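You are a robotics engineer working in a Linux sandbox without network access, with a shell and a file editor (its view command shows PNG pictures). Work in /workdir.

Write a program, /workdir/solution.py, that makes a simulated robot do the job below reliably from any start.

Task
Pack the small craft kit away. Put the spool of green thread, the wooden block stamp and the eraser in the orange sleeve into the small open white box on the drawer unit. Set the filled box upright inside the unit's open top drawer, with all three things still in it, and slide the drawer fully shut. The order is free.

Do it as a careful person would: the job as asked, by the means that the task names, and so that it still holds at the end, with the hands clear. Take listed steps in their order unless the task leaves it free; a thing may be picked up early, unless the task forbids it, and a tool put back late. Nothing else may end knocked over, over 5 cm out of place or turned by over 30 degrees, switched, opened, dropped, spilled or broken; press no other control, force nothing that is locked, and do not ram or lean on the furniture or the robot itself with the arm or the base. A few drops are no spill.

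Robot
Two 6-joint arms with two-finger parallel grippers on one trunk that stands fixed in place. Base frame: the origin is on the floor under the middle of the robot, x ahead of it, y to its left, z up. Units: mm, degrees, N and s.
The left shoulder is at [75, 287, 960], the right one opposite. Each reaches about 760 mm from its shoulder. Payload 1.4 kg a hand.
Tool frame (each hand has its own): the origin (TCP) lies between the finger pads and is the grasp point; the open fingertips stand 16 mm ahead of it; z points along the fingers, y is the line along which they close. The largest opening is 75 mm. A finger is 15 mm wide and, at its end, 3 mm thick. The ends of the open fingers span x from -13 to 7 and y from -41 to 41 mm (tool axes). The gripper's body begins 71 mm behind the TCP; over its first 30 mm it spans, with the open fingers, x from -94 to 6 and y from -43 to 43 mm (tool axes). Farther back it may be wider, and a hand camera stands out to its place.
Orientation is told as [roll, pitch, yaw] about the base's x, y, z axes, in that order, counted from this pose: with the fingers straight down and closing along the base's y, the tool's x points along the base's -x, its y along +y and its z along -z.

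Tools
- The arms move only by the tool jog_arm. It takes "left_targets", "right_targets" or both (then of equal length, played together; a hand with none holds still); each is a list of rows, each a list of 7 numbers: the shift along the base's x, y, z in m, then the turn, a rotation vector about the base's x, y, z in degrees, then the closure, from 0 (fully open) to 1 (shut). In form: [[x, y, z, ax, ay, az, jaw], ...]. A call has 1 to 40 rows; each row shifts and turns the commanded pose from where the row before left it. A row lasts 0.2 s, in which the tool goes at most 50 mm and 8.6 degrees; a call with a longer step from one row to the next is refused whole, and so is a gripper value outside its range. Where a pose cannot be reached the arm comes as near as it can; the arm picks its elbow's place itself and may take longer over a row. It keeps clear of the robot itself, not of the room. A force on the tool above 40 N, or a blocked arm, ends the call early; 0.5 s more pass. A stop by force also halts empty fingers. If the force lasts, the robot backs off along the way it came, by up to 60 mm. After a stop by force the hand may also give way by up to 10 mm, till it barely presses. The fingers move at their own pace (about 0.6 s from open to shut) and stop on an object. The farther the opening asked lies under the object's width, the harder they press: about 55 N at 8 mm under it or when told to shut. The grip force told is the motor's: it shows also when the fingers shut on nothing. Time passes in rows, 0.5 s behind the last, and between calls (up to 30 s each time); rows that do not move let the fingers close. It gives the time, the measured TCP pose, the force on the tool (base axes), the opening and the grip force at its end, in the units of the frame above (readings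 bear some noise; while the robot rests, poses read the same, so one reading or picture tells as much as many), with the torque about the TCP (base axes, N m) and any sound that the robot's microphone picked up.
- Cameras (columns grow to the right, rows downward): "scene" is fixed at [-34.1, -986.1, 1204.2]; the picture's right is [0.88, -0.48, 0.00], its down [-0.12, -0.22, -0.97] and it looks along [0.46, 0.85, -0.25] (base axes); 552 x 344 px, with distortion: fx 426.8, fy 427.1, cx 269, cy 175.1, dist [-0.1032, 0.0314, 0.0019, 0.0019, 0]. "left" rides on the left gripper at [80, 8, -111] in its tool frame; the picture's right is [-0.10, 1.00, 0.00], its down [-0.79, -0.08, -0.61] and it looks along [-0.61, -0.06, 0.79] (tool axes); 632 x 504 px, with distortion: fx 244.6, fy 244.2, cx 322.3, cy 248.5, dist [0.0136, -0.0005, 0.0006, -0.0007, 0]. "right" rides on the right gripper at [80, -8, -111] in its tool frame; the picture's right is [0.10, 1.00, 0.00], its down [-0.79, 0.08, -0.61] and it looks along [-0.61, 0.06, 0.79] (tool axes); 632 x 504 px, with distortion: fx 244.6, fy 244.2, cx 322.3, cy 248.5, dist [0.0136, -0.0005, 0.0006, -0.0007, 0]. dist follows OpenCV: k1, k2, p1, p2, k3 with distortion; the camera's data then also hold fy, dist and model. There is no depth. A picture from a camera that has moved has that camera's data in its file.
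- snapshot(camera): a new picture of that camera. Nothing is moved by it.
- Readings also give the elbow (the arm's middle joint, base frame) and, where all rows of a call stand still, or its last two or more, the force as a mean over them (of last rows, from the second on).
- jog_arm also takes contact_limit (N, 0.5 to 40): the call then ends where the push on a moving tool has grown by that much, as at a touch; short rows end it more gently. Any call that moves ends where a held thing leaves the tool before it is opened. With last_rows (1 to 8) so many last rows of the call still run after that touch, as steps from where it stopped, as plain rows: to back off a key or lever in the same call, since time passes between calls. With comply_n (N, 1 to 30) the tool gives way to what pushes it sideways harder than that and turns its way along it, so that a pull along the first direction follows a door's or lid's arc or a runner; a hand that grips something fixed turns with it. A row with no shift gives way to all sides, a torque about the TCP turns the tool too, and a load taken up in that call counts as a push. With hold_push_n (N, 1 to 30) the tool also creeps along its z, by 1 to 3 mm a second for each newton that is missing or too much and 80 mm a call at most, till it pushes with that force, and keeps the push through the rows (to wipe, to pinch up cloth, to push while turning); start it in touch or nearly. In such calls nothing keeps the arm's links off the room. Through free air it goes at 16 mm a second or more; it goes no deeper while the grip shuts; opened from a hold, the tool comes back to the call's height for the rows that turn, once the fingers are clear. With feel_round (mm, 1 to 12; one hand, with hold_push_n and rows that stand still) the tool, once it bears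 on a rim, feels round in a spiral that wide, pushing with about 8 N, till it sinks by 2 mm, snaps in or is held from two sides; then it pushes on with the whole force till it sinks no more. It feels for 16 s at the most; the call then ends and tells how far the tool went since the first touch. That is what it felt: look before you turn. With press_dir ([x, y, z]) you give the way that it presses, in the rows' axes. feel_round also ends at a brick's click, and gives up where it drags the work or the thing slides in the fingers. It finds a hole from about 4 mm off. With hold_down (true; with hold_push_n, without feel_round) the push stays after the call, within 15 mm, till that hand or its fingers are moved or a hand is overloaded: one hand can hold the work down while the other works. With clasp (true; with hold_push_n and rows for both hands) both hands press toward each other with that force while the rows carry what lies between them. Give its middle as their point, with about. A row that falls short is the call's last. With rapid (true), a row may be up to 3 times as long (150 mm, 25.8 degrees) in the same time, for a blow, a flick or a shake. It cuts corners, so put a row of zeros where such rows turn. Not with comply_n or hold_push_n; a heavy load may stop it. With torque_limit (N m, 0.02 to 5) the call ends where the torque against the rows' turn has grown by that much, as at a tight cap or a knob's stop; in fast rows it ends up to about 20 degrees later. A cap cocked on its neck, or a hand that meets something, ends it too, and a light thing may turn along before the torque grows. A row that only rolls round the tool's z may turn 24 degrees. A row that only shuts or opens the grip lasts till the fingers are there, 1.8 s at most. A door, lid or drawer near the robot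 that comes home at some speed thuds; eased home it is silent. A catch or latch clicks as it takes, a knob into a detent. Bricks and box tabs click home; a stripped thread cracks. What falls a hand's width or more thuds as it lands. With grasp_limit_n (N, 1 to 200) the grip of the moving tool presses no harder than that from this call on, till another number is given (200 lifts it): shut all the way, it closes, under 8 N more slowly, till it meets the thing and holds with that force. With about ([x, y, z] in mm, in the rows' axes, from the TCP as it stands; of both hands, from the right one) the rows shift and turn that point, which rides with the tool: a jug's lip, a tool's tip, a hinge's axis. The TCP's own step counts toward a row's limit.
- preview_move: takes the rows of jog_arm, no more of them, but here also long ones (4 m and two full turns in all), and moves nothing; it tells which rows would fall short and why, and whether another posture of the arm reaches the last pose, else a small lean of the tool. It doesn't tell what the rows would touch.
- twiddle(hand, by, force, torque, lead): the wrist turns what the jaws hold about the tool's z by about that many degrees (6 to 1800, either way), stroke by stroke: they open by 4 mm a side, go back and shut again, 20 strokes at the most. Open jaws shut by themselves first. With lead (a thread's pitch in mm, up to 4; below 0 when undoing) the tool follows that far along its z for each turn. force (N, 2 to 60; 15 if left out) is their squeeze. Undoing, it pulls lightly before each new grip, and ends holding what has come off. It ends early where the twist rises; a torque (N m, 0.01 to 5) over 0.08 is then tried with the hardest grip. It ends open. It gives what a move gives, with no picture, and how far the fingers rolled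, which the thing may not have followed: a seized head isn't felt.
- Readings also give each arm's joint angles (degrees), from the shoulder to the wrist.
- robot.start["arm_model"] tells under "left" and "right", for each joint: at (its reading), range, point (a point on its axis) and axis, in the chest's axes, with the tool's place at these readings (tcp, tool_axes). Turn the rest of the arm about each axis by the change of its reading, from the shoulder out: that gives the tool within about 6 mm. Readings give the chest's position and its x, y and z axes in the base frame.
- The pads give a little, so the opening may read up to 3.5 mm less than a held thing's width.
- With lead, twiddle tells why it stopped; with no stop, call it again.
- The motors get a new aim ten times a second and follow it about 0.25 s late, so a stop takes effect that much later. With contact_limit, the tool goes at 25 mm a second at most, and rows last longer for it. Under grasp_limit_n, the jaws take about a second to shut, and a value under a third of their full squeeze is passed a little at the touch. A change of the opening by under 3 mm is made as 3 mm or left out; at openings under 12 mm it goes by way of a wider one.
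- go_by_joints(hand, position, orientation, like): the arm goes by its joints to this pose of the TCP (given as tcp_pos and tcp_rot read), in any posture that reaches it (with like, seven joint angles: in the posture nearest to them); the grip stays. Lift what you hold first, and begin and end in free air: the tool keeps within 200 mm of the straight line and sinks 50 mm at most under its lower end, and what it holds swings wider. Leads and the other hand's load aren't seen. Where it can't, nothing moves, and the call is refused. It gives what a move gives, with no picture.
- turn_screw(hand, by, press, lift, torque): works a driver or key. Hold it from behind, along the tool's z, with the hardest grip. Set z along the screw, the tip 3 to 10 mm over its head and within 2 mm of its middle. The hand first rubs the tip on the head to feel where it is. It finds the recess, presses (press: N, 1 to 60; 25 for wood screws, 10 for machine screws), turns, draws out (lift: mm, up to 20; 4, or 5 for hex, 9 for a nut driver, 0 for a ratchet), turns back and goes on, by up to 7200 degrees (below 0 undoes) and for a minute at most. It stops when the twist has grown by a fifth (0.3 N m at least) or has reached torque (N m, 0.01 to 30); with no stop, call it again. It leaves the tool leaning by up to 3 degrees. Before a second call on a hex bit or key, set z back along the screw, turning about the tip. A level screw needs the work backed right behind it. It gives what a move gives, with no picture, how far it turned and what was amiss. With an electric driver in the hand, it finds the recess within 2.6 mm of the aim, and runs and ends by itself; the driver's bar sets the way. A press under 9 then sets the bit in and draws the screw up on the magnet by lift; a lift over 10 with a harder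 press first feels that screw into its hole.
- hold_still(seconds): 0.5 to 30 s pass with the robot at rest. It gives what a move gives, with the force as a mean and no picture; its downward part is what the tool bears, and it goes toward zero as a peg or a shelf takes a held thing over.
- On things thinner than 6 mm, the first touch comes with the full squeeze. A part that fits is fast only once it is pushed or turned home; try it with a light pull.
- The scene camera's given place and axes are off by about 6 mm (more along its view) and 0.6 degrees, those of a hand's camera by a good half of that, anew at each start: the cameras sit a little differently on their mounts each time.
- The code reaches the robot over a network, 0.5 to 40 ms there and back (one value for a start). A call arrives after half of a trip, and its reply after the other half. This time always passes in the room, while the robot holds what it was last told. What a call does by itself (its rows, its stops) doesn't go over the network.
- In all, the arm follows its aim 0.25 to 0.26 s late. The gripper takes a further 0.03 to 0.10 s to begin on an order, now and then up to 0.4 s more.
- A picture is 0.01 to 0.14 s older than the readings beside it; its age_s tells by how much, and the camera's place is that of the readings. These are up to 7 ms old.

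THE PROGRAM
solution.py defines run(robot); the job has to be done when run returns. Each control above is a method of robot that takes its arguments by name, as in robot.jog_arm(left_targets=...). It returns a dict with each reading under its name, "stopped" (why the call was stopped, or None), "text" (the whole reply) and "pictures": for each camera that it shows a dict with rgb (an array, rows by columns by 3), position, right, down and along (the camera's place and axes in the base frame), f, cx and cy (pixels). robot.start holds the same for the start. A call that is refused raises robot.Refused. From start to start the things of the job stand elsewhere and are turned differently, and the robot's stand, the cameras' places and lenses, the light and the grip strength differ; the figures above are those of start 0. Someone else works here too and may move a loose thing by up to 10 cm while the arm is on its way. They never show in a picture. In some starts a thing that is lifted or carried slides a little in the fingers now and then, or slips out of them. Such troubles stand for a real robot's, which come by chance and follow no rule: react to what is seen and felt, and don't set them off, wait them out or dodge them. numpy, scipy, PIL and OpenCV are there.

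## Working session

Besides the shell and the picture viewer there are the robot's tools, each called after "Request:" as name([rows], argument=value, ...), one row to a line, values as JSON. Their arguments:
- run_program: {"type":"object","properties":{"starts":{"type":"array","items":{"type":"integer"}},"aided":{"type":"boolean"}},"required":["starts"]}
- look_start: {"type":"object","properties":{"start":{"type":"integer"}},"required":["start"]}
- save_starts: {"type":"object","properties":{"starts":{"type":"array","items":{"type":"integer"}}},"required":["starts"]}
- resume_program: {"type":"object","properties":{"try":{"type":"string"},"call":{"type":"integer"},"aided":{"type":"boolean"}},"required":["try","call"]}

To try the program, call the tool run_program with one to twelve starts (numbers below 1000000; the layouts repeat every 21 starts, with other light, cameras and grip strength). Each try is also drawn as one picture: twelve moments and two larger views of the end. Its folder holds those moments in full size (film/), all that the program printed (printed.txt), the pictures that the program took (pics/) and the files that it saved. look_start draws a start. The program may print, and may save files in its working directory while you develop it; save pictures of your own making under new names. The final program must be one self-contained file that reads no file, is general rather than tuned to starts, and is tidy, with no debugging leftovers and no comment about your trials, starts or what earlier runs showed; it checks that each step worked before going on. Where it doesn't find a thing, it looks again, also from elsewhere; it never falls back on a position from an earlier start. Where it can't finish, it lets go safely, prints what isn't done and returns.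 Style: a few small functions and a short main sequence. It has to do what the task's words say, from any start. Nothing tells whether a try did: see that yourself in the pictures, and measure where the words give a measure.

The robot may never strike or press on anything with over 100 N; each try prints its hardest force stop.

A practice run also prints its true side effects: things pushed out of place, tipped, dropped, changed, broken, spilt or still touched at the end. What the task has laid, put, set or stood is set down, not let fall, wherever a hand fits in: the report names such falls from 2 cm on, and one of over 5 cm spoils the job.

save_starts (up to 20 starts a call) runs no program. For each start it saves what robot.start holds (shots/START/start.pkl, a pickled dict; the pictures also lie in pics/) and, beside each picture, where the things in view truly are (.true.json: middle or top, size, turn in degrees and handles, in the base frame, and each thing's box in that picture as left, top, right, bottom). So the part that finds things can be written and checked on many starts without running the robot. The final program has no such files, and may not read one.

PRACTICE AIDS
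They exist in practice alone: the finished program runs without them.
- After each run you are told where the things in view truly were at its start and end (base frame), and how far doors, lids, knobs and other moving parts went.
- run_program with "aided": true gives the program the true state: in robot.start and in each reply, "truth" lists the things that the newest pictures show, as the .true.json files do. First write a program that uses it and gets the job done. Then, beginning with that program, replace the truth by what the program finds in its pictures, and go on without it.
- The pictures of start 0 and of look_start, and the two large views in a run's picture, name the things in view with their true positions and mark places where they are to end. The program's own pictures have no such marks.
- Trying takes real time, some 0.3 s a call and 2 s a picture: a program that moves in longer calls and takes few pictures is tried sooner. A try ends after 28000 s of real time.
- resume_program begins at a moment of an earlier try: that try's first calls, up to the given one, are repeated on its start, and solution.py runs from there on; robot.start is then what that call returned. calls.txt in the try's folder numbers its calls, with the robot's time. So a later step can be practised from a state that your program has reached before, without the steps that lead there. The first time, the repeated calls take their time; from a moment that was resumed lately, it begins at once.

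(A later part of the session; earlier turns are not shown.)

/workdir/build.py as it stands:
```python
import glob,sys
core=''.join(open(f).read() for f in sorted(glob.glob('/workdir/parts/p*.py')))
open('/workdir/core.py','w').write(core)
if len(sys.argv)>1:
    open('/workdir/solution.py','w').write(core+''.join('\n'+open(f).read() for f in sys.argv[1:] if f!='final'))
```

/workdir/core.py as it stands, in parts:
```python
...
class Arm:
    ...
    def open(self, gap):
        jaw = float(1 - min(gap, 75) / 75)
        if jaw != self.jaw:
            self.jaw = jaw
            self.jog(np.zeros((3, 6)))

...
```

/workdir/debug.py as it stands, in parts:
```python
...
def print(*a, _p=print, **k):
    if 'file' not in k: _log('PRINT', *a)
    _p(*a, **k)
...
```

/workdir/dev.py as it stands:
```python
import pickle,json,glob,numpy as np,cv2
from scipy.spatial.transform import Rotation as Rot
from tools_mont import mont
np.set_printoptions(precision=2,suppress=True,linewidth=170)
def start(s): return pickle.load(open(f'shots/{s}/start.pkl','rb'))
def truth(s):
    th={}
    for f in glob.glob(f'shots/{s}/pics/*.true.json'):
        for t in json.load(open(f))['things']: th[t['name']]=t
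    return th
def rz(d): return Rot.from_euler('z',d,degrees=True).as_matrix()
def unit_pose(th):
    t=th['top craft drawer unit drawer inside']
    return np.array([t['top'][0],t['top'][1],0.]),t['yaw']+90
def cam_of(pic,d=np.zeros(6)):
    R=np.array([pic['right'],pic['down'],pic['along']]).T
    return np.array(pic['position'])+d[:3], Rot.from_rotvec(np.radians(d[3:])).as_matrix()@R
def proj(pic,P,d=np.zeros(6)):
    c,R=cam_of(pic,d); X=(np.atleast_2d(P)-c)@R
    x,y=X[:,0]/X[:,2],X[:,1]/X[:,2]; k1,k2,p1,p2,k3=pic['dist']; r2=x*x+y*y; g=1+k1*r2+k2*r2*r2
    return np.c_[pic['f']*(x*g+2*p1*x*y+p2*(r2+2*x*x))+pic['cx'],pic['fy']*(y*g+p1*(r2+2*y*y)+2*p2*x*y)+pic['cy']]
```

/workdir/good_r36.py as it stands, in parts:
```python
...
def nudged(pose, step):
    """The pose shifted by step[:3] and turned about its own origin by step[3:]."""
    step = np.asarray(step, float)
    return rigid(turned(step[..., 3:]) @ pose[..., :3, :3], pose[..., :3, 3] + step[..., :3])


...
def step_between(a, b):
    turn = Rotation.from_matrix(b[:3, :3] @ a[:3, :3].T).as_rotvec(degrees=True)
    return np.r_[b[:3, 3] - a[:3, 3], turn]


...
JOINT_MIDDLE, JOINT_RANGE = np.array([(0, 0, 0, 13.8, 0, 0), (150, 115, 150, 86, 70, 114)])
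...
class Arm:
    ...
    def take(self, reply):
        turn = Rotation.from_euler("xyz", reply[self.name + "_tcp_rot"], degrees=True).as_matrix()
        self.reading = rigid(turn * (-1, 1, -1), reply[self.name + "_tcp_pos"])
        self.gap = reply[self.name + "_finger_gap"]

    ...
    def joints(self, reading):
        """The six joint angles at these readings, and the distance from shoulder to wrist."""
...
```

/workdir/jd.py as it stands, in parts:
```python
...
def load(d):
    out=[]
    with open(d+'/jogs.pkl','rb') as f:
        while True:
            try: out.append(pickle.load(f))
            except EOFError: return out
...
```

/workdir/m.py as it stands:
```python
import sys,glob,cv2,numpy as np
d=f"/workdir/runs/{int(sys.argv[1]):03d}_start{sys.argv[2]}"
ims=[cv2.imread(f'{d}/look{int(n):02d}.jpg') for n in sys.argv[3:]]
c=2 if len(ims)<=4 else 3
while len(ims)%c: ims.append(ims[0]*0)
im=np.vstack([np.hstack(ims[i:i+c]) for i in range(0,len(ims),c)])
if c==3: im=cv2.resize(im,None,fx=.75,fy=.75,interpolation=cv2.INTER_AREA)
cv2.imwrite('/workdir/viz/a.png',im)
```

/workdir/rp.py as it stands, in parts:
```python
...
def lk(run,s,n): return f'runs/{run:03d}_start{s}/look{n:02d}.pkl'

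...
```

```bash
cd /workdir; python - <<'E'
from dv import *
import pickle,glob
s=start(0)
m=s['arm_model']['left']
for j in (m['joints'] if 'joints' in m else m): print(j if not isinstance(j,str) else (j,m[j]))
mx=[]
for f in glob.glob('runs/0[34]*/jogs.pkl'):
    f=open(f,'rb')
    while True:
        try: n,k,kw,r=pickle.load(f)
        except EOFError: break
        for a in 'left','right': mx.append(r[a+'_joint angles'])
mx=np.array(mx); print(mx.min(0),mx.max(0))
for lo in range(20,170,15):
    k=(mx[:,5]>=lo)&(mx[:,5]<lo+15)
    if k.any(): print(lo,k.sum(),mx[k,4].max())
E
```

```text
('at', [40.56, 9.98, 0.0, 85.34, 84.35, 90.28, 40.4])
('range', [[-148.0, 173.0], [-88.0, 118.0], [0.0, 0.0], [2.0, 175.0], [-88.0, 88.0], [2.0, 178.0], [-118.0, 118.0]])
('point', [[60.0, 300.0, -40.9], [75.2, 287.0, 0.0], [75.2, 287.0, 0.0], [109.9, 257.2, 260.0], [299.5, 95.0, 297.0], [329.8, 69.0, 223.2], [300.1, 94.7, 187.7]])
('axis', [[0.0, 0.0, -1.0], [0.6503, 0.7597, 0.0], [0.0, 0.0, 0.0], [0.6503, 0.7597, 0.0], [0.6503, 0.7597, 0.0], [0.7597, -0.6503, 0.0057], [-0.0075, 0.0, 1.0]])
('slides', [False, False, False, False, False, False, False])
('tcp', [257.1, 94.8, 56.4])
('tool_axes', [[-1.0, 0.0028, -0.0075], [0.0028, 1.0, 0.0], [0.0075, 0.0, -1.0]])
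[ -59.8  -25.4    0.    16.2  -54.1   25.3 -109.2] [ 61.2  96.7   0.  154.9  88.7 152.6 108.9]
20 42 38.8
35 361 88.7
50 923 88.5
65 1020 85.5
80 14341 87.7
95 2401 87.8
110 1063 88.5
125 411 88.5
140 174 87.5
```

```bash
cd /workdir; cp good_r36.py solution.py; cat > /tmp/lim.py <<'E'
import sys,glob,pickle; sys.path.insert(0,'/workdir')
from rp import *
np.set_printoptions(precision=0,suppress=True,linewidth=200)
k,_,_=load(lk(43,424,42),True)
for run in sys.argv[1:]:
  tot=0
  for fn in sorted(glob.glob(f'runs/{int(run):03d}_start*/jogs.pkl')):
    f=open(fn,'rb'); prev=None
    while True:
        try: n,kind,kw,r=pickle.load(f)
        except EOFError: break
        if kind=='jog_arm':
            nm='left' if 'left_targets' in kw else 'right'; arm=k.arms[nm=='right']; arm.take(prev); p=arm.reading; P=[]
            for row in kw[nm+'_targets']: p=nudged(p,np.r_[np.array(row[:3])*1000,row[3:6]]); P.append(p)
            a,l=arm.joints(np.array(P)); over=(abs(a-JOINT_MIDDLE)-JOINT_RANGE).max(0); arm.take(r); miss=step_between(arm.reading,p)
            if len(P)>5 and (over.max()>3 or np.linalg.norm(miss[:3])>35 or r['stopped']): print(fn[5:-9],n,len(P),'over',over.clip(0),'miss',miss,'gap',r[nm+'_finger_gap'],'F',np.array(r[nm+'_contact_force']),(r['stopped'] or '')[20:60])
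        prev=r
E
python /tmp/lim.py 34 35 43
```

```text
034_start341 76 9 over [0. 0. 0. 9. 0. 0.] miss [-2.  1. 22.  0.  1. -0.] gap 25.8 F [-3.  1. -0.] 
034_start341 80 36 over [0. 0. 0. 4. 0. 0.] miss [  0.   3. -12.   1.   0.  -0.] gap 25.8 F [-14.  -6.  -2.] 
034_start346 80 7 over [0. 0. 0. 0. 0. 0.] miss [19. -1. 30. -0. -5. -0.] gap 31.2 F [-7.  0. -3.] 
034_start353 102 38 over [0. 0. 0. 0. 0. 0.] miss [-48. -13. -25.  -2.  12.  -0.] gap 71.6 F [-9. -4. -4.] 
034_start356 86 21 over [0. 0. 0. 3. 0. 0.] miss [ 23. 106. -10.   4.   2.  77.] gap 31.1 F [-7. -3. -3.] 
035_start400 164 14 over [0. 0. 0. 6. 0. 0.] miss [-6. -1. -8. -0.  0.  7.] gap 2.6 F [ 2. -1. -1.] 
035_start404 48 10 over [ 0.  0.  0. 13.  0.  0.] miss [-7. -0. 59.  0. -1.  0.] gap 25.8 F [ 5. -1. -0.] 
035_start404 52 7 over [ 0.  0.  0. 13.  0.  0.] miss [-3.  1. 59.  0. -2.  0.] gap 25.8 F [-7.  1. -1.] 
035_start404 53 7 over [ 0.  0.  0. 13.  0.  0.] miss [-4. -1. 59. -0. -1.  0.] gap 25.8 F [-4.  0.  0.] 
035_start404 54 40 over [ 0.  0.  0. 12.  0.  0.] miss [ 79. 150.  36.  -3.  -2. -68.] gap 25.8 F [ 1.  0. -2.] 
035_start404 109 8 over [0. 0. 0. 0. 0. 0.] miss [ 9.  5. 34.  2. -4. -0.] gap 2.4 F [ 7.  2. -4.] 
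035_start405 77 34 over [0. 0. 0. 8. 0. 0.] miss [ -4.  11. -13.   0.   0.   8.] gap 53.2 F [-8. -2. -2.] 
035_start406 347 10 over [0. 0. 0. 0. 0. 0.] miss [ 2.  7. -3.  2.  0.  1.] gap 0.0 F [-2. -0.  0.] ight hand): the force on the tool change
035_start408 2 12 over [0. 0. 0. 3. 0. 0.] miss [ 21. 225.  -5.   1.  -1.   0.] gap 75.0 F [ 3. -5.  2.] 
043_start423 16 8 over [0. 0. 0. 0. 0. 0.] miss [ 7.  1. 28.  1. -3.  0.] gap 0.0 F [-1. -0.  0.] ght hand): the held thing left the tool;
043_start424 115 6 over [0. 0. 0. 0. 0. 0.] miss [16. 11. 35.  3. -6.  0.] gap 25.8 F [ 2.  2. -1.] 
043_start424 149 6 over [0. 0. 0. 0. 0. 0.] miss [17.  8. 46.  3. -6.  0.] gap 26.1 F [12.  5. -2.] 
043_start424 274 36 over [ 0.  0.  0. 13.  0.  0.] miss [-83.  22. -25.   7.   2. -25.] gap 2.4 F [-17.   7.  -9.] 
043_start424 275 16 over [ 0.  0.  0. 13.  0.  0.] miss [-81.  24.  19.   3.  -1. -24.] gap 2.4 F [-24.  11.  -9.] ft hand): the force on the tool passed i
043_start425 87 40 over [0. 0. 0. 7. 0. 0.] miss [  2. -33.  -9.  -1.   0.  21.] gap 20.8 F [ 4.  3. -0.] 
043_start425 89 13 over [0. 0. 0. 9. 0. 0.] miss [ 6. -4. 12. -0. -0.  3.] gap 20.8 F [ 8.  3. -0.] 
043_start425 90 6 over [0. 0. 0. 8. 0. 0.] miss [ 8. -3. 12. -0. -1.  3.] gap 20.8 F [6. 2. 0.] 
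043_start425 93 6 over [0. 0. 0. 7. 0. 0.] miss [  8.   3.  13.   1.  -1. -10.] gap 20.8 F [-1.  0. -1.] 
043_start426 78 32 over [ 0.  0.  0. 11.  0.  0.] miss [-9. 18. -9.  0. -0. 12.] gap 53.2 F [-5. -2. -1.] 
043_start426 79 6 over [0. 0. 0. 7. 0. 0.] miss [-3. 10.  1.  0. -1.  6.] gap 53.2 F [-3. -2. -2.] 
043_start427 307 10 over [0. 0. 0. 0. 0. 0.] miss [ 7. -2. -2. -1. -0. -0.] gap 0.0 F [ 0.  1. -0.] ght hand): the force on the tool changed
```

```bash
cd /workdir; grep -E "CARRY spool|#(4[6-9]|5[0-9]|60) " runs/035_start404/log.txt | cut -c1-150; grep -B1 -A4 "#2 " runs/035_start408/log.txt | cut -c1-170;  grep -E "CARRY|#(8[4-9]) " runs/034_start356/log.txt | cut -c1-150 | sed -n 1,10p
```

```text
[   57| 120] CARRY spool in_box left from (39,-68,32 t30 h54) w28 gap56 g0 to (192,-9,35 t30 h-16) v1 c10
[   82| 136]   #47 jog l n3 d[0. 0. 0.] r0 -> [542.8 336.3 814.2] F[-3.4  1.   0.1] gap 25.8 
[   84| 137]   #48 jog l n10 d[ -8.1   0.2 109.9] r1 -> [541.7 336.8 864.7] F[ 4.6 -0.6 -0.2] gap 25.8 
[   85| 137]   #49 jog l n5 d[-8.3 -0.2 51.4] r1 -> [538.8 337.4 862.2] F[-3.9 -0.1 -0.6] gap 25.8 
[   86| 138]   #50 jog l n5 d[-5.8 -1.7 53.7] r1 -> [536.9 336.7 861.7] F[-3.3 -0.3 -1.3] gap 25.8 
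[   87| 138]   #51 jog l n5 d[-9.4  0.2 54.3] r0 -> [534.8 336.7 860. ] F[ 0.1 -0.4 -0.1] gap 25.8 
[   88| 139]   #52 jog l n7 d[-7.2  1.  56.2] r1 -> [530.8 336.9 857.3] F[-7.2  0.7 -1.1] gap 25.8 
[   89| 139]   #53 jog l n7 d[-3.4 -0.9 58.5] r2 -> [531.2 337.5 856.6] F[-4.3  0.   0. ] gap 25.8 
[   90| 140]   #54 jog l n40 d[ 75.5 153.5  38. ] r69 -> [527.5 340.6 859. ] F[ 1.3  0.  -1.9] gap 25.8 
[   98| 145]   #55 jog l n40 d[ 71.5 124.9  37.8] r60 -> [599.1 465.8 908.1] F[-6.6 -2.3 -2. ] gap 25.8 
[  100| 146]   #56 jog l n5 d[ 8.  23.8  9.4] r9 -> [607.6 490.7 915.7] F[ 5.8  1.2 -0.2] gap 25.8 
[  101| 146]   #57 jog l n5 d[-0.6 -3.9  1.5] r2 -> [607.  488.9 909.7] F[7.2 2.4 1.1] gap 25.8 
[  105| 156]   #60 jog l n1 d[  3.9  -6.3 -15. ] r1 -> [610.1 481.5 907.6] F[-8.6 -2.3 -0.8] gap 25.8 
[    4|  12]   #2 jog l n12 d[ 21.6 237.5  -0.3] r1 -> [ 269.4   57.2 1022.5] F[ 3.1 -4.9  1.8] gap 75.0 
[    8|  14]   #3 jog l n20 d[ 19.3 223.   -7.4] r1 -> [ 288.2  282.4 1016.9] F[ 2.6 -1.5  1.6] gap 75.0 
[   12|  15]   #4 jog r n17 d[209.1  42.9 -27. ] r44 -> [ 488.3 -138.2  995.3] F[3.8 2.7 3.2] gap 75.0 
[   14|  37] LOOK 1 r (-45,-58,216 t40 h20) corr[-6.1  5.2  1.1  2.3  1.  -0.4] box+[8 7 9](188,36,22 y158)e(4,1,0 y-0) sta+[8 10 5](36,-174,14 y33)e(1,-1,0 y1) era+[9 9 
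[   20|  39]   #7 jog r n12 d[  62.3 -119.7  -65.2] r25 -> [ 550.3 -257.7  925.8] F[-9.9 -1.  -3.9] gap 75.0 
[   19|  71] CARRY box nearer right from (193,-41,32 t55 h-14) w3 gap31 g-1 to (67,-49,32 t55 h0) v-13 c16
[   70| 143] CARRY spool in_box right from (255,-151,30 t55 h-6) w28 gap56 g-3 to (106,-0,33 t55 h3) v-3 c8
[  115| 189] CARRY stamp in_box right from (27,-108,17 t25 h-79) w32 gap60 g0 to (45,-2,20 t25 h0) v1 c9
[  137| 206]   #84 jog r n3 d[0. 0. 0.] r0 -> [ 506.5 -139.   797.7] F[1.6 0.6 1.1] gap 31.1 
[  139| 207]   #85 jog r n7 d[ 0.6  0.2 82. ] r0 -> [ 501.9 -140.1  866.1] F[-3.9 -2.2 -2.3] gap 31.1 
[  140| 208]   #86 jog r n21 d[ 24.  107.3   0.6] r79 -> [ 502.8 -138.3  876.6] F[-6.9 -2.8 -2.6] gap 31.1 
[  148| 214]   #87 jog r n37 d[ 24.8 105.8   5.1] r77 -> [529.  -33.9 885.8] F[3.3 2.4 0.7] gap 31.1 
[  148| 216]   #88 jog r n2 d[ -3.8  -2.3 -28.6] r4 -> [525.6 -33.2 861.7] F[-3.8 -3.2 -0.7] gap 31.1 
[  168| 245] CARRY eraser in_box left from (90,112,16 t40 h-62) w22 gap50 g-0 to (43,-2,46 t40 h2) v-2 c10
[  226| 311] CARRY box in_drawer right from (71,-50,35 t25 h1) w3 gap31 g0 to (-88,11,-96 t25 h90) v0 c18
```

```bash
cd /workdir; sed -n 103,116p runs/043_start424/log.txt | cut -c1-260; grep -n "LOOK" runs/043_start424/log.txt | sed -n 16,24p | cut -c1-60; python m.py 43 424 17 18 22 23 >/dev/null
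```

```text
[  176| 270] LOOK 17 r (113,15,119 t55 h28) corr[ 0.8 -3.5 -2.  -0.   0.1 -0.4] box+[9 8 5](88,6,23 y29)e(2,1,1 y-0) sta+[7 9 4](73,-6,17 y28)e(-15,-9,-0 y-0) era+[7 6 5](149,126,6 y169)e(0,0,0 y0) spo+[7 9 6](117,18,114 y28)e(1,-0,1 y0) dr-240
[  179| 273]   #107 jog r n1 d[-1.4  4.1 16.6] r1 -> [688.8  -5.6 896.4] F[14.5  6.4 -1.4] gap 25.8 
[  180| 274]   #108 jog r n2 d[ 2.3  0.2 14.4] r1 -> [693.1  -4.8 920.4] F[-10.2  -4.5  -2.3] gap 25.8 
[  182| 276]   #109 jog r n10 d[  1.6   2.9 -80.8] r2 -> [696.7  -0.7 849.3] F[-0.4 -1.2  0.9] gap 25.8 
[  182| 276]  lower to (115,20,68 t55 h28) left [-0.5 -1.5  8.7  0.2 -0.1  0.3]
[  183| 277]   #110 jog r n1 d[ 1.2 -3.5 23.3] r1 -> [693.1  -4.8 853.8] F[12.8  6.1 -1.8] gap 25.8 
[  184| 278]   #111 jog r n1 d[ 2.9  5.4 -6.7] r1 -> [697.9  -0.4 862.3] F[ 0.7  0.5 -0.7] gap 25.8 
[  185| 278]   #112 jog r n1 d[-2.5 -5.  -6.3] r2 -> [697.3  -2.1 863.6] F[0.4 0.  0.5] gap 25.8 
[  186| 280]   #113 jog r n4 d[ -2.6   2.7 -32.3] r0 -> [702.9   2.4 846.8] F[-8.8 -3.6  2.8] gap 25.8 
[  187| 281]   #114 jog r n2 d[ -6.5 -10.  -15.8] r4 -> [703.8   0.8 846.3] F[-6.6 -3.1  2.1] gap 25.8 
[  189| 282]   #115 jog r n6 d[ 9.1  7.3 48.1] r4 -> [697.1  -2.7 859.7] F[ 2.4  2.5 -0.7] gap 25.8 
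[  189| 282]  lower to (115,20,43 t55 h28) left [ -1.    0.5 -26.7  -0.   -0.1  -0.2]
[  189| 282] PRINT Starting afresh: something is in the right hand's way
[  192| 284]   #117 jog r n6 d[-6.3 -2.8 76.2] r1 -> [689.2  -6.1 917. ] F[-5.9 -2.3 -2. ] gap 25.8 
98:[  167| 257] LOOK 16 r (123,-147,29 t55 h-18) corr[-0.1 -
103:[  176| 270] LOOK 17 r (113,15,119 t55 h28) corr[ 0.8 -3
118:[  196| 295] LOOK 18 r (125,-143,120 t57 h-17) corr[ 0.8
126:[  211| 319] LOOK 19 r (29,-22,148 t39 h24) corr[-0.2 -0
130:[  220| 329] LOOK 20 r (123,-147,76 t51 h30) corr[-0.4  
136:[  225| 333] LOOK 21 r (122,-148,28 t50 h30) corr[ 0.   
142:[  235| 347] LOOK 22 r (93,17,123 t50 h29) corr[-0.4 -3.
154:[  252| 371] LOOK 23 r (119,-145,116 t50 h31) corr[-1.8 
162:[  266| 384] LOOK 24 r (20,-33,150 t40 h25) corr[ 2.2 -2
```

View /workdir/viz/a.png

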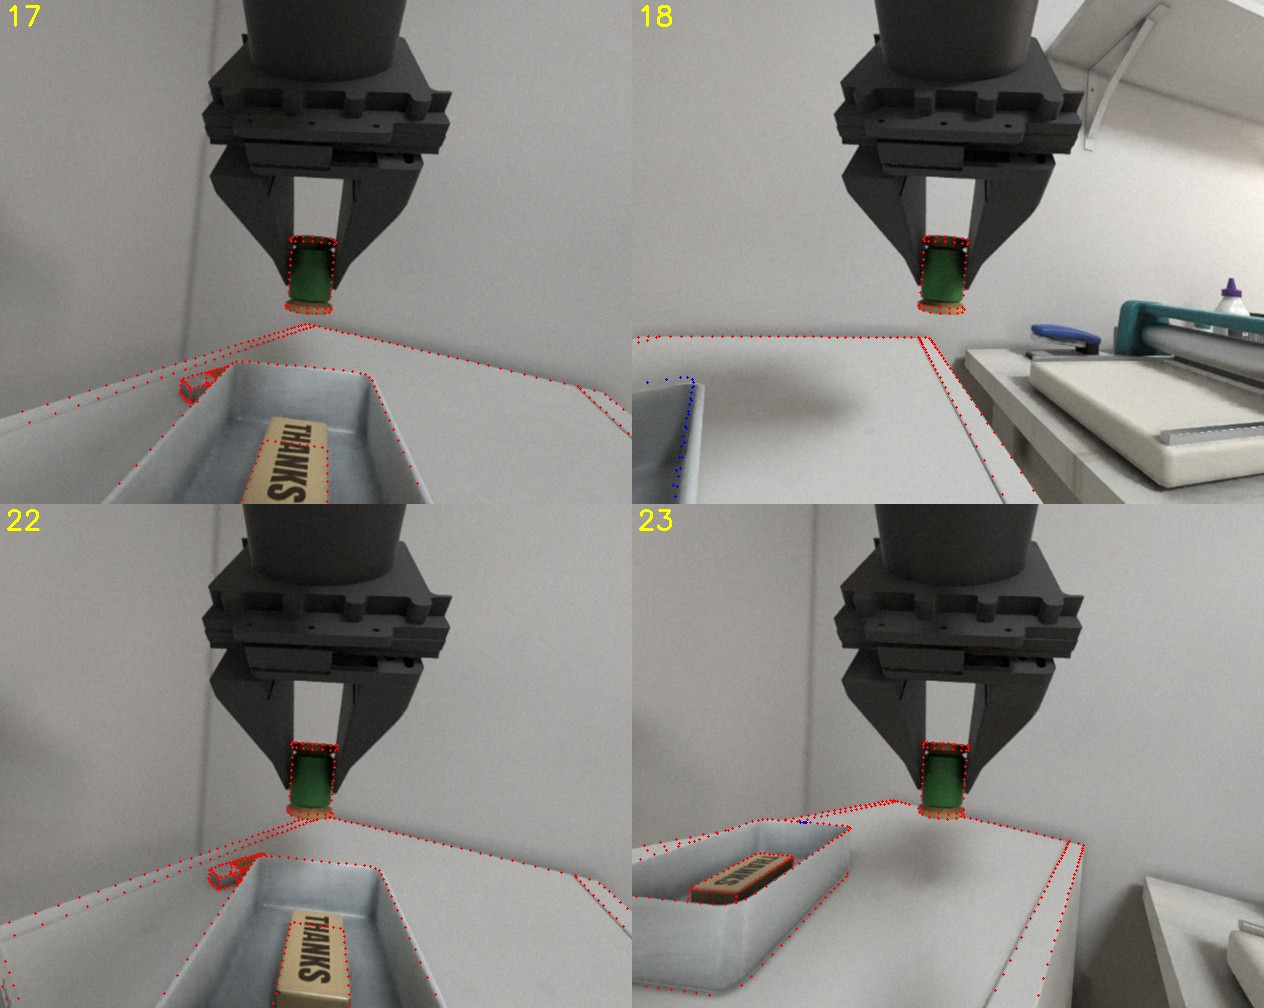

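```bash
cd /workdir && cmp solution.py good_r36.py && echo same && wc -l solution.py && ls parts && sed -n 1,420p solution.py
```

```text
same
1572 solution.py
p1_shapes.py
p2_vision.py
p3_arm.py
p4_kit.py
p5_plan.py
p6_task.py
"""Pack the craft kit: fill the box, set it in the drawer and shut the drawer.

Lengths are in mm, angles in degrees, poses are 4 x 4 matrices. Unless said otherwise they
are in the frame of the drawer unit: origin in the middle of the top's front edge, x into
the unit, z up. The arm's readings are too rough to grasp by, so each picture of a hand's
camera is matched with the edges of the unit and of the things, which tells where the hand is.
"""
from collections import namedtuple

import cv2
import numpy as np
from scipy.ndimage import map_coordinates
from scipy.optimize import least_squares
from scipy.spatial.transform import Rotation

RNG = np.random.default_rng(0)
UP = (0, 0, 1)
GREEN, ORANGE, WOOD, BLUISH, PALE = range(5)
TOP_HEIGHT = 780                     # of the unit's top above the floor of the room
DRAWER_FLOOR, BOX_FLOOR, BOX_RIM = -131, 3, 45
ROUGH = 8                            # the doubt of a thing's pose until a hand's camera has seen it well


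class Trouble(Exception):
    """A step did not work."""


# ---------------------------------------------------------------- poses and shapes

def rigid(turn, shift):
    """Poses from rotation matrices and shifts, which are broadcast against each other."""
    turn, shift = np.asarray(turn, float), np.asarray(shift, float)
    out = np.zeros(np.broadcast_shapes(turn.shape[:-2], shift.shape[:-1]) + (4, 4))
    out[..., :3, :3], out[..., :3, 3], out[..., 3, 3] = turn, shift, 1
    return out


def turned(vector):
    vector = np.asarray(vector, float)
    turn = Rotation.from_rotvec(vector.reshape(-1, 3), degrees=True)
    return turn.as_matrix().reshape(vector.shape + (3,))


def level(x=0, y=0, z=0, yaw=0):
    x, y, z, yaw = np.broadcast_arrays(x, y, z, yaw)
    return rigid(turned(yaw[..., None] * np.array(UP)), np.stack([x, y, z], -1))


def nudged(pose, step):
    """The pose shifted by step[:3] and turned about its own origin by step[3:]."""
    step = np.asarray(step, float)
    return rigid(turned(step[..., 3:]) @ pose[..., :3, :3], pose[..., :3, 3] + step[..., :3])


def turn_about(pivot, vector):
    return rigid(turned(vector), pivot) @ level(*-pivot)


def squared(pose, pivot):
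    """The pose without its lean: the axis that is nearest to upright is made so."""
    up = np.argmax(abs(pose[2, :3]))
    lean = np.cross(pose[:3, up] * np.sign(pose[2, up]), UP)
    return turn_about(pivot, np.degrees(lean) / np.sinc(np.arcsin(np.linalg.norm(lean)) / np.pi)) @ pose


def inverse(pose):
    back = np.swapaxes(pose[..., :3, :3], -1, -2)
    return rigid(back, -(back @ pose[..., :3, 3:])[..., 0])


def moved(pose, points):
    return points @ np.swapaxes(pose[..., :3, :3], -1, -2) + pose[..., None, :3, 3]


def bearing(way):
    return np.degrees(np.arctan2(way[..., 1], way[..., 0]))


def wrapped(angle):
    return (angle + 180) % 360 - 180


def step_between(a, b):
    turn = Rotation.from_matrix(b[:3, :3] @ a[:3, :3].T).as_rotvec(degrees=True)
    return np.r_[b[:3, 3] - a[:3, 3], turn]


def grid(*axes):
    return [a.ravel() for a in np.meshgrid(*axes, indexing="ij")]


def rounded(length, width, radius=0, centre=0):
    """The corners of a rectangle's outline, anticlockwise."""
    corners = []
    for k, (sx, sy) in enumerate([(1, 1), (-1, 1), (-1, -1), (1, -1)]):
        for a in np.radians(90 * k + np.array([11, 34, 56, 79] if radius else [0])):
            corners.append([centre + sx * (length / 2 - radius) + radius * np.cos(a),
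                            sy * (width / 2 - radius) + radius * np.sin(a)])
    return np.array(corners)


class Shape:
    """A rigid body's edges, coloured spots and solid blocks, in its own frame."""

    def __init__(self, step, *blocks):
        self.step, self.blocks = step, np.array(blocks, float).reshape(-1, 2, 3)
        self.edges = np.zeros((0, 13))      # point, direction, two face normals, smooth
        self.spots = np.zeros((0, 7))       # point, normal, colour

    def along(self, a, b):
        count = max(1, round(np.linalg.norm(np.subtract(b, a)) / self.step))
        return np.linspace(a, b, 2 * count + 1)[1::2]

    def line(self, a, b, face=UP, other=None, smooth=False):
        way = np.subtract(b, a) / np.linalg.norm(np.subtract(b, a))
        other = face if other is None else other
        self.edges = np.r_[self.edges, [[*p, *way, *face, *other, smooth] for p in self.along(a, b)]]

    def paint(self, points, face, colour):
        self.spots = np.r_[self.spots, [[*p, *face, colour] for p in points]]

    def prism(self, outline, low, high, colour, ends=(1, 1)):
        """Upright walls round an outline; ends tells whether the lower and upper face are bare."""
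        sides = np.roll(outline, -1, 0) - outline
        faces = np.cross(np.c_[sides, 0 * sides[:, 0]], UP) / np.hypot(*sides.T)[:, None]
        for k, (a, b) in enumerate(zip(outline, outline + sides)):
            self.line([*a, low], [*b, low], faces[k], (0, 0, -ends[0]))
            self.line([*a, high], [*b, high], faces[k], (0, 0, ends[1]))
            self.line([*a, low], [*a, high], faces[k], faces[k - 1], faces[k] @ faces[k - 1] > .7)
            for z in self.along([low], [high])[::2, 0]:
                self.paint(self.along([*a, z], [*b, z])[::2], faces[k], colour)

    def lid(self, outline, z, colour, up=1):
        points = [[*(outline.mean(0) * (1 - k) + c * k), z] for k in (.4, .8)
                  for c in (outline + np.roll(outline, 1, 0)) / 2]
        self.paint(points + [[*(outline.mean(0) * .2 + c * .8), z] for c in outline[::2]], (0, 0, up), colour)


def make_unit():
    unit = Shape(12, [(0, -200, -780), (420, 200, 0)])
    for s in (1, -1):
        unit.line((0, 200.5 * s, 0), (420, 200.5 * s, 0), UP, (0, s, 0))
        unit.line((0, 181.5 * s, 0), (420, 181.5 * s, 0))
        unit.line((0, 200 * s, 0), (0, 200 * s, -120), (-1, 0, 0), (0, s, 0))
    unit.line((-.5, -200, 0), (-.5, 200, 0), UP, (-1, 0, 0))
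    unit.line((420, -200, 0), (420, 200, 0))
    unit.line((0, -182, -19), (0, 182, -19), (-1, 0, 0))
    return unit


def make_drawer():
    """The drawer as it stands when shut: front, handle, walls and floor."""
    drawer = Shape(12, [(0, -180, -140), (19, 180, -22)], [(-45, -70, -90), (0, 70, -72)],
                   [(0, 160, -140), (380, 166, -50)], [(0, -166, -140), (380, -160, -50)],
                   [(0, -166, -140), (380, 166, DRAWER_FLOOR)])
    for s in (1, -1):
        drawer.line((19, 161.5 * s, -50), (330, 161.5 * s, -50))
        drawer.line((19, 161 * s, -130), (330, 161 * s, -130), (0, -s, 0))
        drawer.line((0, 178 * s, -22), (0, 178 * s, -130), (-1, 0, 0), (0, s, 0))
    for x in (0, 15.5):
        drawer.line((x, -178, -22), (x, 178, -22))
    drawer.line((19, -160, -130), (19, 160, -130), (1, 0, 0))
    return drawer


def make_box():
    box = Shape(7, [(62, -50, -22.5), (65, 50, 22.5)], [(-65, -50, -22.5), (-62, 50, 22.5)],
                [(-65, 47, -22.5), (65, 50, 22.5)], [(-65, -50, -22.5), (65, -47, 22.5)],
                [(-65, -50, -22.5), (65, 50, -19.5)])
    box.prism(rounded(128, 98.5, 10), -22.5, 22.5, BLUISH)
    outside = box.edges
    box.prism(rounded(124, 94, 8)[::-1], -19.5, 22.5, BLUISH)
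    box.edges = outside
    box.lid(rounded(124, 94, 30), -19.5, BLUISH)
    return box


def make_eraser():
    eraser = Shape(4, [(-31, -11, -6), (31, 11, 6)])
    for outline, colour in (rounded(38, 22.4, 0, -11.5), ORANGE), (rounded(23, 22, 0, 19), PALE):
        eraser.prism(outline, -6, 5.7, colour)
        eraser.lid(outline, 5.7, colour)
        eraser.lid(outline, -6, colour, -1)
    eraser.spots = eraser.spots[abs(eraser.spots[:, 3]) < .5]
    eraser.edges = eraser.edges[(abs(eraser.edges[:, 0] - 7.5) > .1) | (eraser.edges[:, 6] > -.5)]
    return eraser


def make_stamp():
    stamp = Shape(4, [(-27, -16, -13.5), (27, 16, 13.5)])
    stamp.prism(rounded(53.5, 31.5), -11, 13.5, WOOD)
    stamp.lid(rounded(54, 32), 13.5, WOOD)
    return stamp


def make_spool():
    spool = Shape(4, [(-14, -14, -21.5), (14, 14, 21.5)])
    spool.prism(rounded(26, 26, 13), -14, 14, GREEN, (0, 0))
    spool.edges = spool.edges[spool.edges[:, 5] != 0]
    for s in (1, -1):
        spool.prism(rounded(28, 28, 14), 19.8 * s - 1.4, 19.8 * s + 1.4, WOOD, (s < 0, s > 0))
    spool.spots = spool.spots[spool.spots[:, 6] == GREEN]
    for s in (1, -1):
        spool.lid(rounded(28, 28, 14)[::3], 21.5 * s, WOOD, s)
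    return spool


class Body:
    """A shape and where it is believed to be. A loose one has a colour and ways to rest."""

    def __init__(self, name, shape, pose=None, colour=None, rests=()):
        self.name, self.shape, self.pose, self.colour = name, shape, pose, colour
        self.size = np.ptp(shape.blocks.reshape(-1, 3), axis=0) if len(shape.blocks) else None
        self.rests = [rigid(turned(r), (0, 0, abs(turned(r)[2]) @ self.size / 2)) for r in rests]
        self.doubt = ROUGH                  # how far the pose may be off
        self.inside = None                  # an item's pose in the box's frame, once it is in there
        self.seen = 0                       # what share of it the last picture showed there
        self.facing = np.zeros(3)           # its x axis when last known, which tells its like ends apart

    def height(self, pose=None):
        return abs((self.pose if pose is None else pose)[..., 2, :3]) @ self.size

    def bottom(self):
        return self.pose[2, 3] - self.height() / 2


# ---------------------------------------------------------------- seeing

TONES = np.float32([[1 / 3, 1 / 3, 1 / 3], [.5, 0, -.5], [-.25, .5, -.25]]).T     # light, warm, green
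COMMON = np.array([.5, .5, .5, .5, 1])       # for each colour, the match that tells nothing
TELLING = np.array([1, 1, 1, .3, .6])        # and how much it counts against an edge


def ramp(value, low, high):
    return np.clip((value - low) / (high - low), 0, 1)


def hidden(points, eye, blocks):
    """Whether blocks stand between points (poses, n, 3) and the eye (poses, 3)."""
    points = np.ascontiguousarray(np.moveaxis(points, -1, 0), np.float32)
    way = 1 / (np.float32(eye.T[..., None]) - points + np.float32(1.3e-3))
    out = np.zeros(way.shape[1:], bool)
    for low, high in np.float32(blocks[..., None, None]):
        a, b = (low + 1 - points) * way, (high - 1 - points) * way
        enter, leave = np.minimum(a, b).max(0), np.maximum(a, b).min(0)
        out |= (enter < leave) & (leave > 0) & (enter < 1)
    return out


class Picture:
    """A picture's thin edges by direction and its colour classes, to match shapes with."""

    def __init__(self, data):
        self.data = data
        self.told = rigid(np.array([data["right"], data["down"], data["along"]]).T, data["position"])
        rgb = cv2.GaussianBlur(np.asarray(data["rgb"], np.float32), (0, 0), .7)
        self.tones = np.log(rgb + 10) @ TONES
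        self.free = np.ones(rgb.shape[:2], bool)
        self.find_edges(1.7 * np.log(rgb + 100) @ TONES)
        self.balance(np.zeros((0, 3)))

    def find_edges(self, tones):
        dx, dy = (cv2.Sobel(tones, -1, k, 1 - k, scale=1 / 8) for k in (1, 0))
        ky, kx = np.mgrid[-6:7, -6:7]
        ways = [(np.float32(np.cos(a)), np.float32(np.sin(a))) for a in np.arange(12) * np.pi / 12]
        slopes = []
        for c, s in ways:
            kernel = np.exp(-2 * (kx * c + ky * s) ** 2 - .1 * (ky * c - kx * s) ** 2)
            slope = cv2.filter2D(dx * c + dy * s, -1, kernel / kernel.sum())
            slopes.append(np.sqrt(np.einsum("ijk,ijk->ij", slope, slope)))
        self.slopes = np.array(slopes)
        floor, best = 2.2 * np.median(self.slopes[:, ::4, ::4]) + .001, self.slopes.max(0)
        y, x = np.indices(best.shape, np.float32)
        edges = []
        for (c, s), slope in zip(ways, slopes):
            a, b, far_a, far_b = (cv2.remap(slope, x + t * c, y + t * s, 1) for t in (1, -1, 2.5, -2.5))
            edges.append((slope >= np.maximum(a, b)) & (slope > .9 * best)
                         & (slope > 1.25 * np.minimum(far_a, far_b) + floor))
        self.to_edge = np.array([cv2.distanceTransform(np.uint8(~e), cv2.DIST_L2, 5) for e in edges])

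    def balance(self, white):
        """Classify the colours, taking the points white (camera frame) to be neutral."""
        x, y, seen = self.cells(white)
        sample = self.tones[y[seen], x[seen]] if seen.sum() > 40 else self.tones[self.tones[..., 0] > 4.4]
        neutral = np.median(sample, 0) if len(sample) else np.array([5, 0, 0])
        light, warm, green = np.moveaxis(self.tones - np.float32(neutral), -1, 0)
        self.colours = np.array([
            ramp(green - warm / 4, .035, .065) * ramp(warm, -.12, -.06),
            ramp(warm - 4 * green, .22, .3),
            ramp(warm - green, .025, .055) * ramp(warm - 4 * green, .29, .22),
            ramp(warm - green, -.006, -.02) * ramp(green, .05, .03) * ramp(light, -1.7, -1.4),
            ramp(abs(warm), .15, .08) * ramp(light, -1.6, -1.2)])

    def pixels(self, points):
        data = self.data
        k1, k2, p1, p2 = data["dist"][:4]
        depth = np.maximum(points[..., 2], 1)
        x, y = points[..., 0] / depth, points[..., 1] / depth
        r2 = np.minimum(x * x + y * y, 4)
        gain = 1 + k1 * r2 + k2 * r2 * r2 + 2 * p1 * y + 2 * p2 * x
        return data["f"] * (x * gain + p2 * r2) + data["cx"], data["fy"] * (y * gain + p1 * r2) + data["cy"]

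    def rays(self, colour):
        """The lines of sight to the pixels of a colour, in the camera's frame."""
        y, x = np.nonzero((self.colours[colour] > .6) & self.free)
        keep = RNG.permutation(len(x))[:20000]
        data = self.data
        flat = np.c_[(x[keep] - data["cx"]) / data["f"], (y[keep] - data["cy"]) / data["fy"]]
        return np.c_[flat / (1 + data["dist"][0] * (flat ** 2).sum(1))[:, None], np.ones(len(flat))]

    def cover(self, mask, points):
        corners = np.transpose(self.pixels(points[points[:, 2] > 10])).clip(-2000, 2000)
        if len(corners):
            cv2.fillConvexPoly(mask, cv2.convexHull(np.int32(corners + .5)), 1)

    def cells(self, points):
        rows, columns = self.free.shape
        x, y = self.pixels(points)
        seen = (points[..., 2] > 15) & (x > 2) & (x < columns - 3) & (y > 2) & (y < rows - 3)
        x, y = (np.where(seen, v + .5, 0).astype(int) for v in (x, y))
        return x, y, seen & self.free[y, x]

    def view(self, marks, poses, eye, screens):
        """Where a shape's edges or spots lie in the picture at these poses, and whether they show."""
        relative = inverse(eye) @ poses
        points = moved(relative, marks[:, :3])
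        x, y, seen = self.cells(points)
        own_eye = inverse(relative)[:, :3, 3]
        faces, least = [marks[:, 6:9], marks[:, 9:12]], 0
        if marks.shape[1] == 7:
            faces, least = [marks[:, 3:6]], .25 * np.linalg.norm(own_eye, axis=1)[:, None]
        facing = sum(own_eye @ f.T > (marks[:, :3] * f).sum(1) + least for f in faces)
        facing = (facing == 1) | ((facing == 2) & (marks[:, -1] == 0))
        seen &= facing
        for blocks, pose in screens:
            frame = np.eye(4)[None] if pose is None else inverse(pose) @ poses
            seen &= ~hidden(moved(frame, marks[:, :3]), moved(frame, own_eye[:, None])[:, 0], blocks)
        return points, x, y, seen, facing

    @staticmethod
    def normals(edges, points, turn):
        """The edges' normals in the picture, as angles and as twelfths, and how fully they show."""
        way = edges[:, 3:6] @ np.swapaxes(turn, -1, -2)
        flat = way[..., :2] * points[..., 2:] - points[..., :2] * way[..., 2:]
        angle = np.arctan2(flat[..., 0], -flat[..., 1])
        broadside = np.hypot(flat[..., 0], flat[..., 1]) / np.maximum(points[..., 2], 1)
        return angle, np.rint(angle * 12 / np.pi).astype(int) % 12, np.minimum(1.6 * broadside, 1)

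    def edge_match(self, edges, poses, eye, screens, reach):
        points, x, y, seen, facing = self.view(edges, poses, eye, screens)
        _, way, weight = self.normals(edges, points, (inverse(eye) @ poses)[:, :3, :3])
        return np.exp(-.5 * (self.to_edge[way, y, x] / reach) ** 2) * seen * weight, seen * weight, facing * weight

    def colour_match(self, spots, poses, eye, screens):
        _, x, y, seen, facing = self.view(spots, poses, eye, screens)
        return self.colours[spots[:, 6].astype(int), y, x] * seen, seen, facing

    def score(self, shape, poses, eye, screens, reach):
        match, seen, _ = self.edge_match(shape.edges, poses, eye, screens, reach)
        colour, shown, _ = self.colour_match(shape.spots, poses, eye, screens)
        kinds = shape.spots[:, 6].astype(int)
        return (match - .3 * seen).sum(1) + (colour - COMMON[kinds] * shown) @ TELLING[kinds]

    def pairs(self, edges, pose, eye, screens, reach):
        """Edge points that have an edge of the picture near them, with that edge's line."""
        points, _, _, seen, _ = self.view(edges, pose[None], eye, screens)
        edges, points = edges[seen[0]], points[seen]
        angle, way, _ = self.normals(edges, points, (inverse(eye) @ pose)[:3, :3])
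        (x, y), c, s = self.pixels(points), np.cos(angle), np.sin(angle)
        steps = np.arange(-reach, reach + .01, .25)[:, None]
        where = [way + 0 * steps, y + steps * s, x + steps * c]
        on_edge = map_coordinates(self.to_edge, where, order=1, cval=9) < 1.2
        slope = map_coordinates(self.slopes, where, order=1) * on_edge * np.exp(-(steps / 6) ** 2)
        weight = slope ** 2 * (abs(steps - steps[slope.argmax(0), 0]) <= 1)
        offset = (weight * steps).sum(0) / (weight.sum(0) + 1e-12)
        return np.c_[edges[:, :3], c, s, x * c + y * s + offset][slope.max(0, initial=0) > 0]


def climb(score, pose, doubt, reaches, count=250):
    """The best scoring pose near this one, by drawing ever nearer round the best of each round."""
    mean, spread = np.zeros(6), np.eye(6)
    for reach in reaches:
        steps = RNG.multivariate_normal(mean, spread, count)
        value = score(nudged(pose, steps * doubt), reach) - (steps ** 2 * (np.array(doubt) > 0)).sum(1)
        best = steps[np.argsort(-value)[:count // 12]]
        mean, spread = best.mean(0), 1.6 * np.cov(best.T) + 4e-4 * np.eye(6)
    return nudged(pose, mean * doubt)


def screens_of(body, bodies):
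    """What may hide parts of a body: its own blocks, if it is hollow, and the other bodies."""
    own = [(body.shape.blocks, None)] if len(body.shape.blocks) > 1 else []
    return own + [(b.shape.blocks, b.pose) for b in bodies if b is not body]


def refine(picture, mount, bodies, poses, priors, doubts):
    """Fit the poses of the tool and of the bodies together to the edges, each held by its prior."""
    doubts = np.array(doubts, float)
    free = doubts > 0
    steps = np.array([step_between(prior, pose) for prior, pose in zip(priors, poses)]) / np.where(free, doubts, 1)

    def posed(values):
        steps[free] = values
        return nudged(np.array(priors), steps * doubts)

    def misfit(values):
        tool, *places = posed(values)
        out = [values]
        for place, pair in zip(inverse(tool @ mount) @ places, pairs):
            x, y = picture.pixels(moved(place, pair[:, :3]))
            out.append(np.arctan(x * pair[:, 3] + y * pair[:, 4] - pair[:, 5]) * .6)
        return np.concatenate(out)

    screens = [screens_of(body, bodies) for body in bodies]
    for reach in (3, 2, 2):
        pairs = [picture.pairs(body.shape.edges, pose, poses[0] @ mount, screen, reach)
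                 for body, pose, screen in zip(bodies, poses[1:], screens)]
        poses = posed(least_squares(misfit, steps[free], max_nfev=8).x)
    return poses
```

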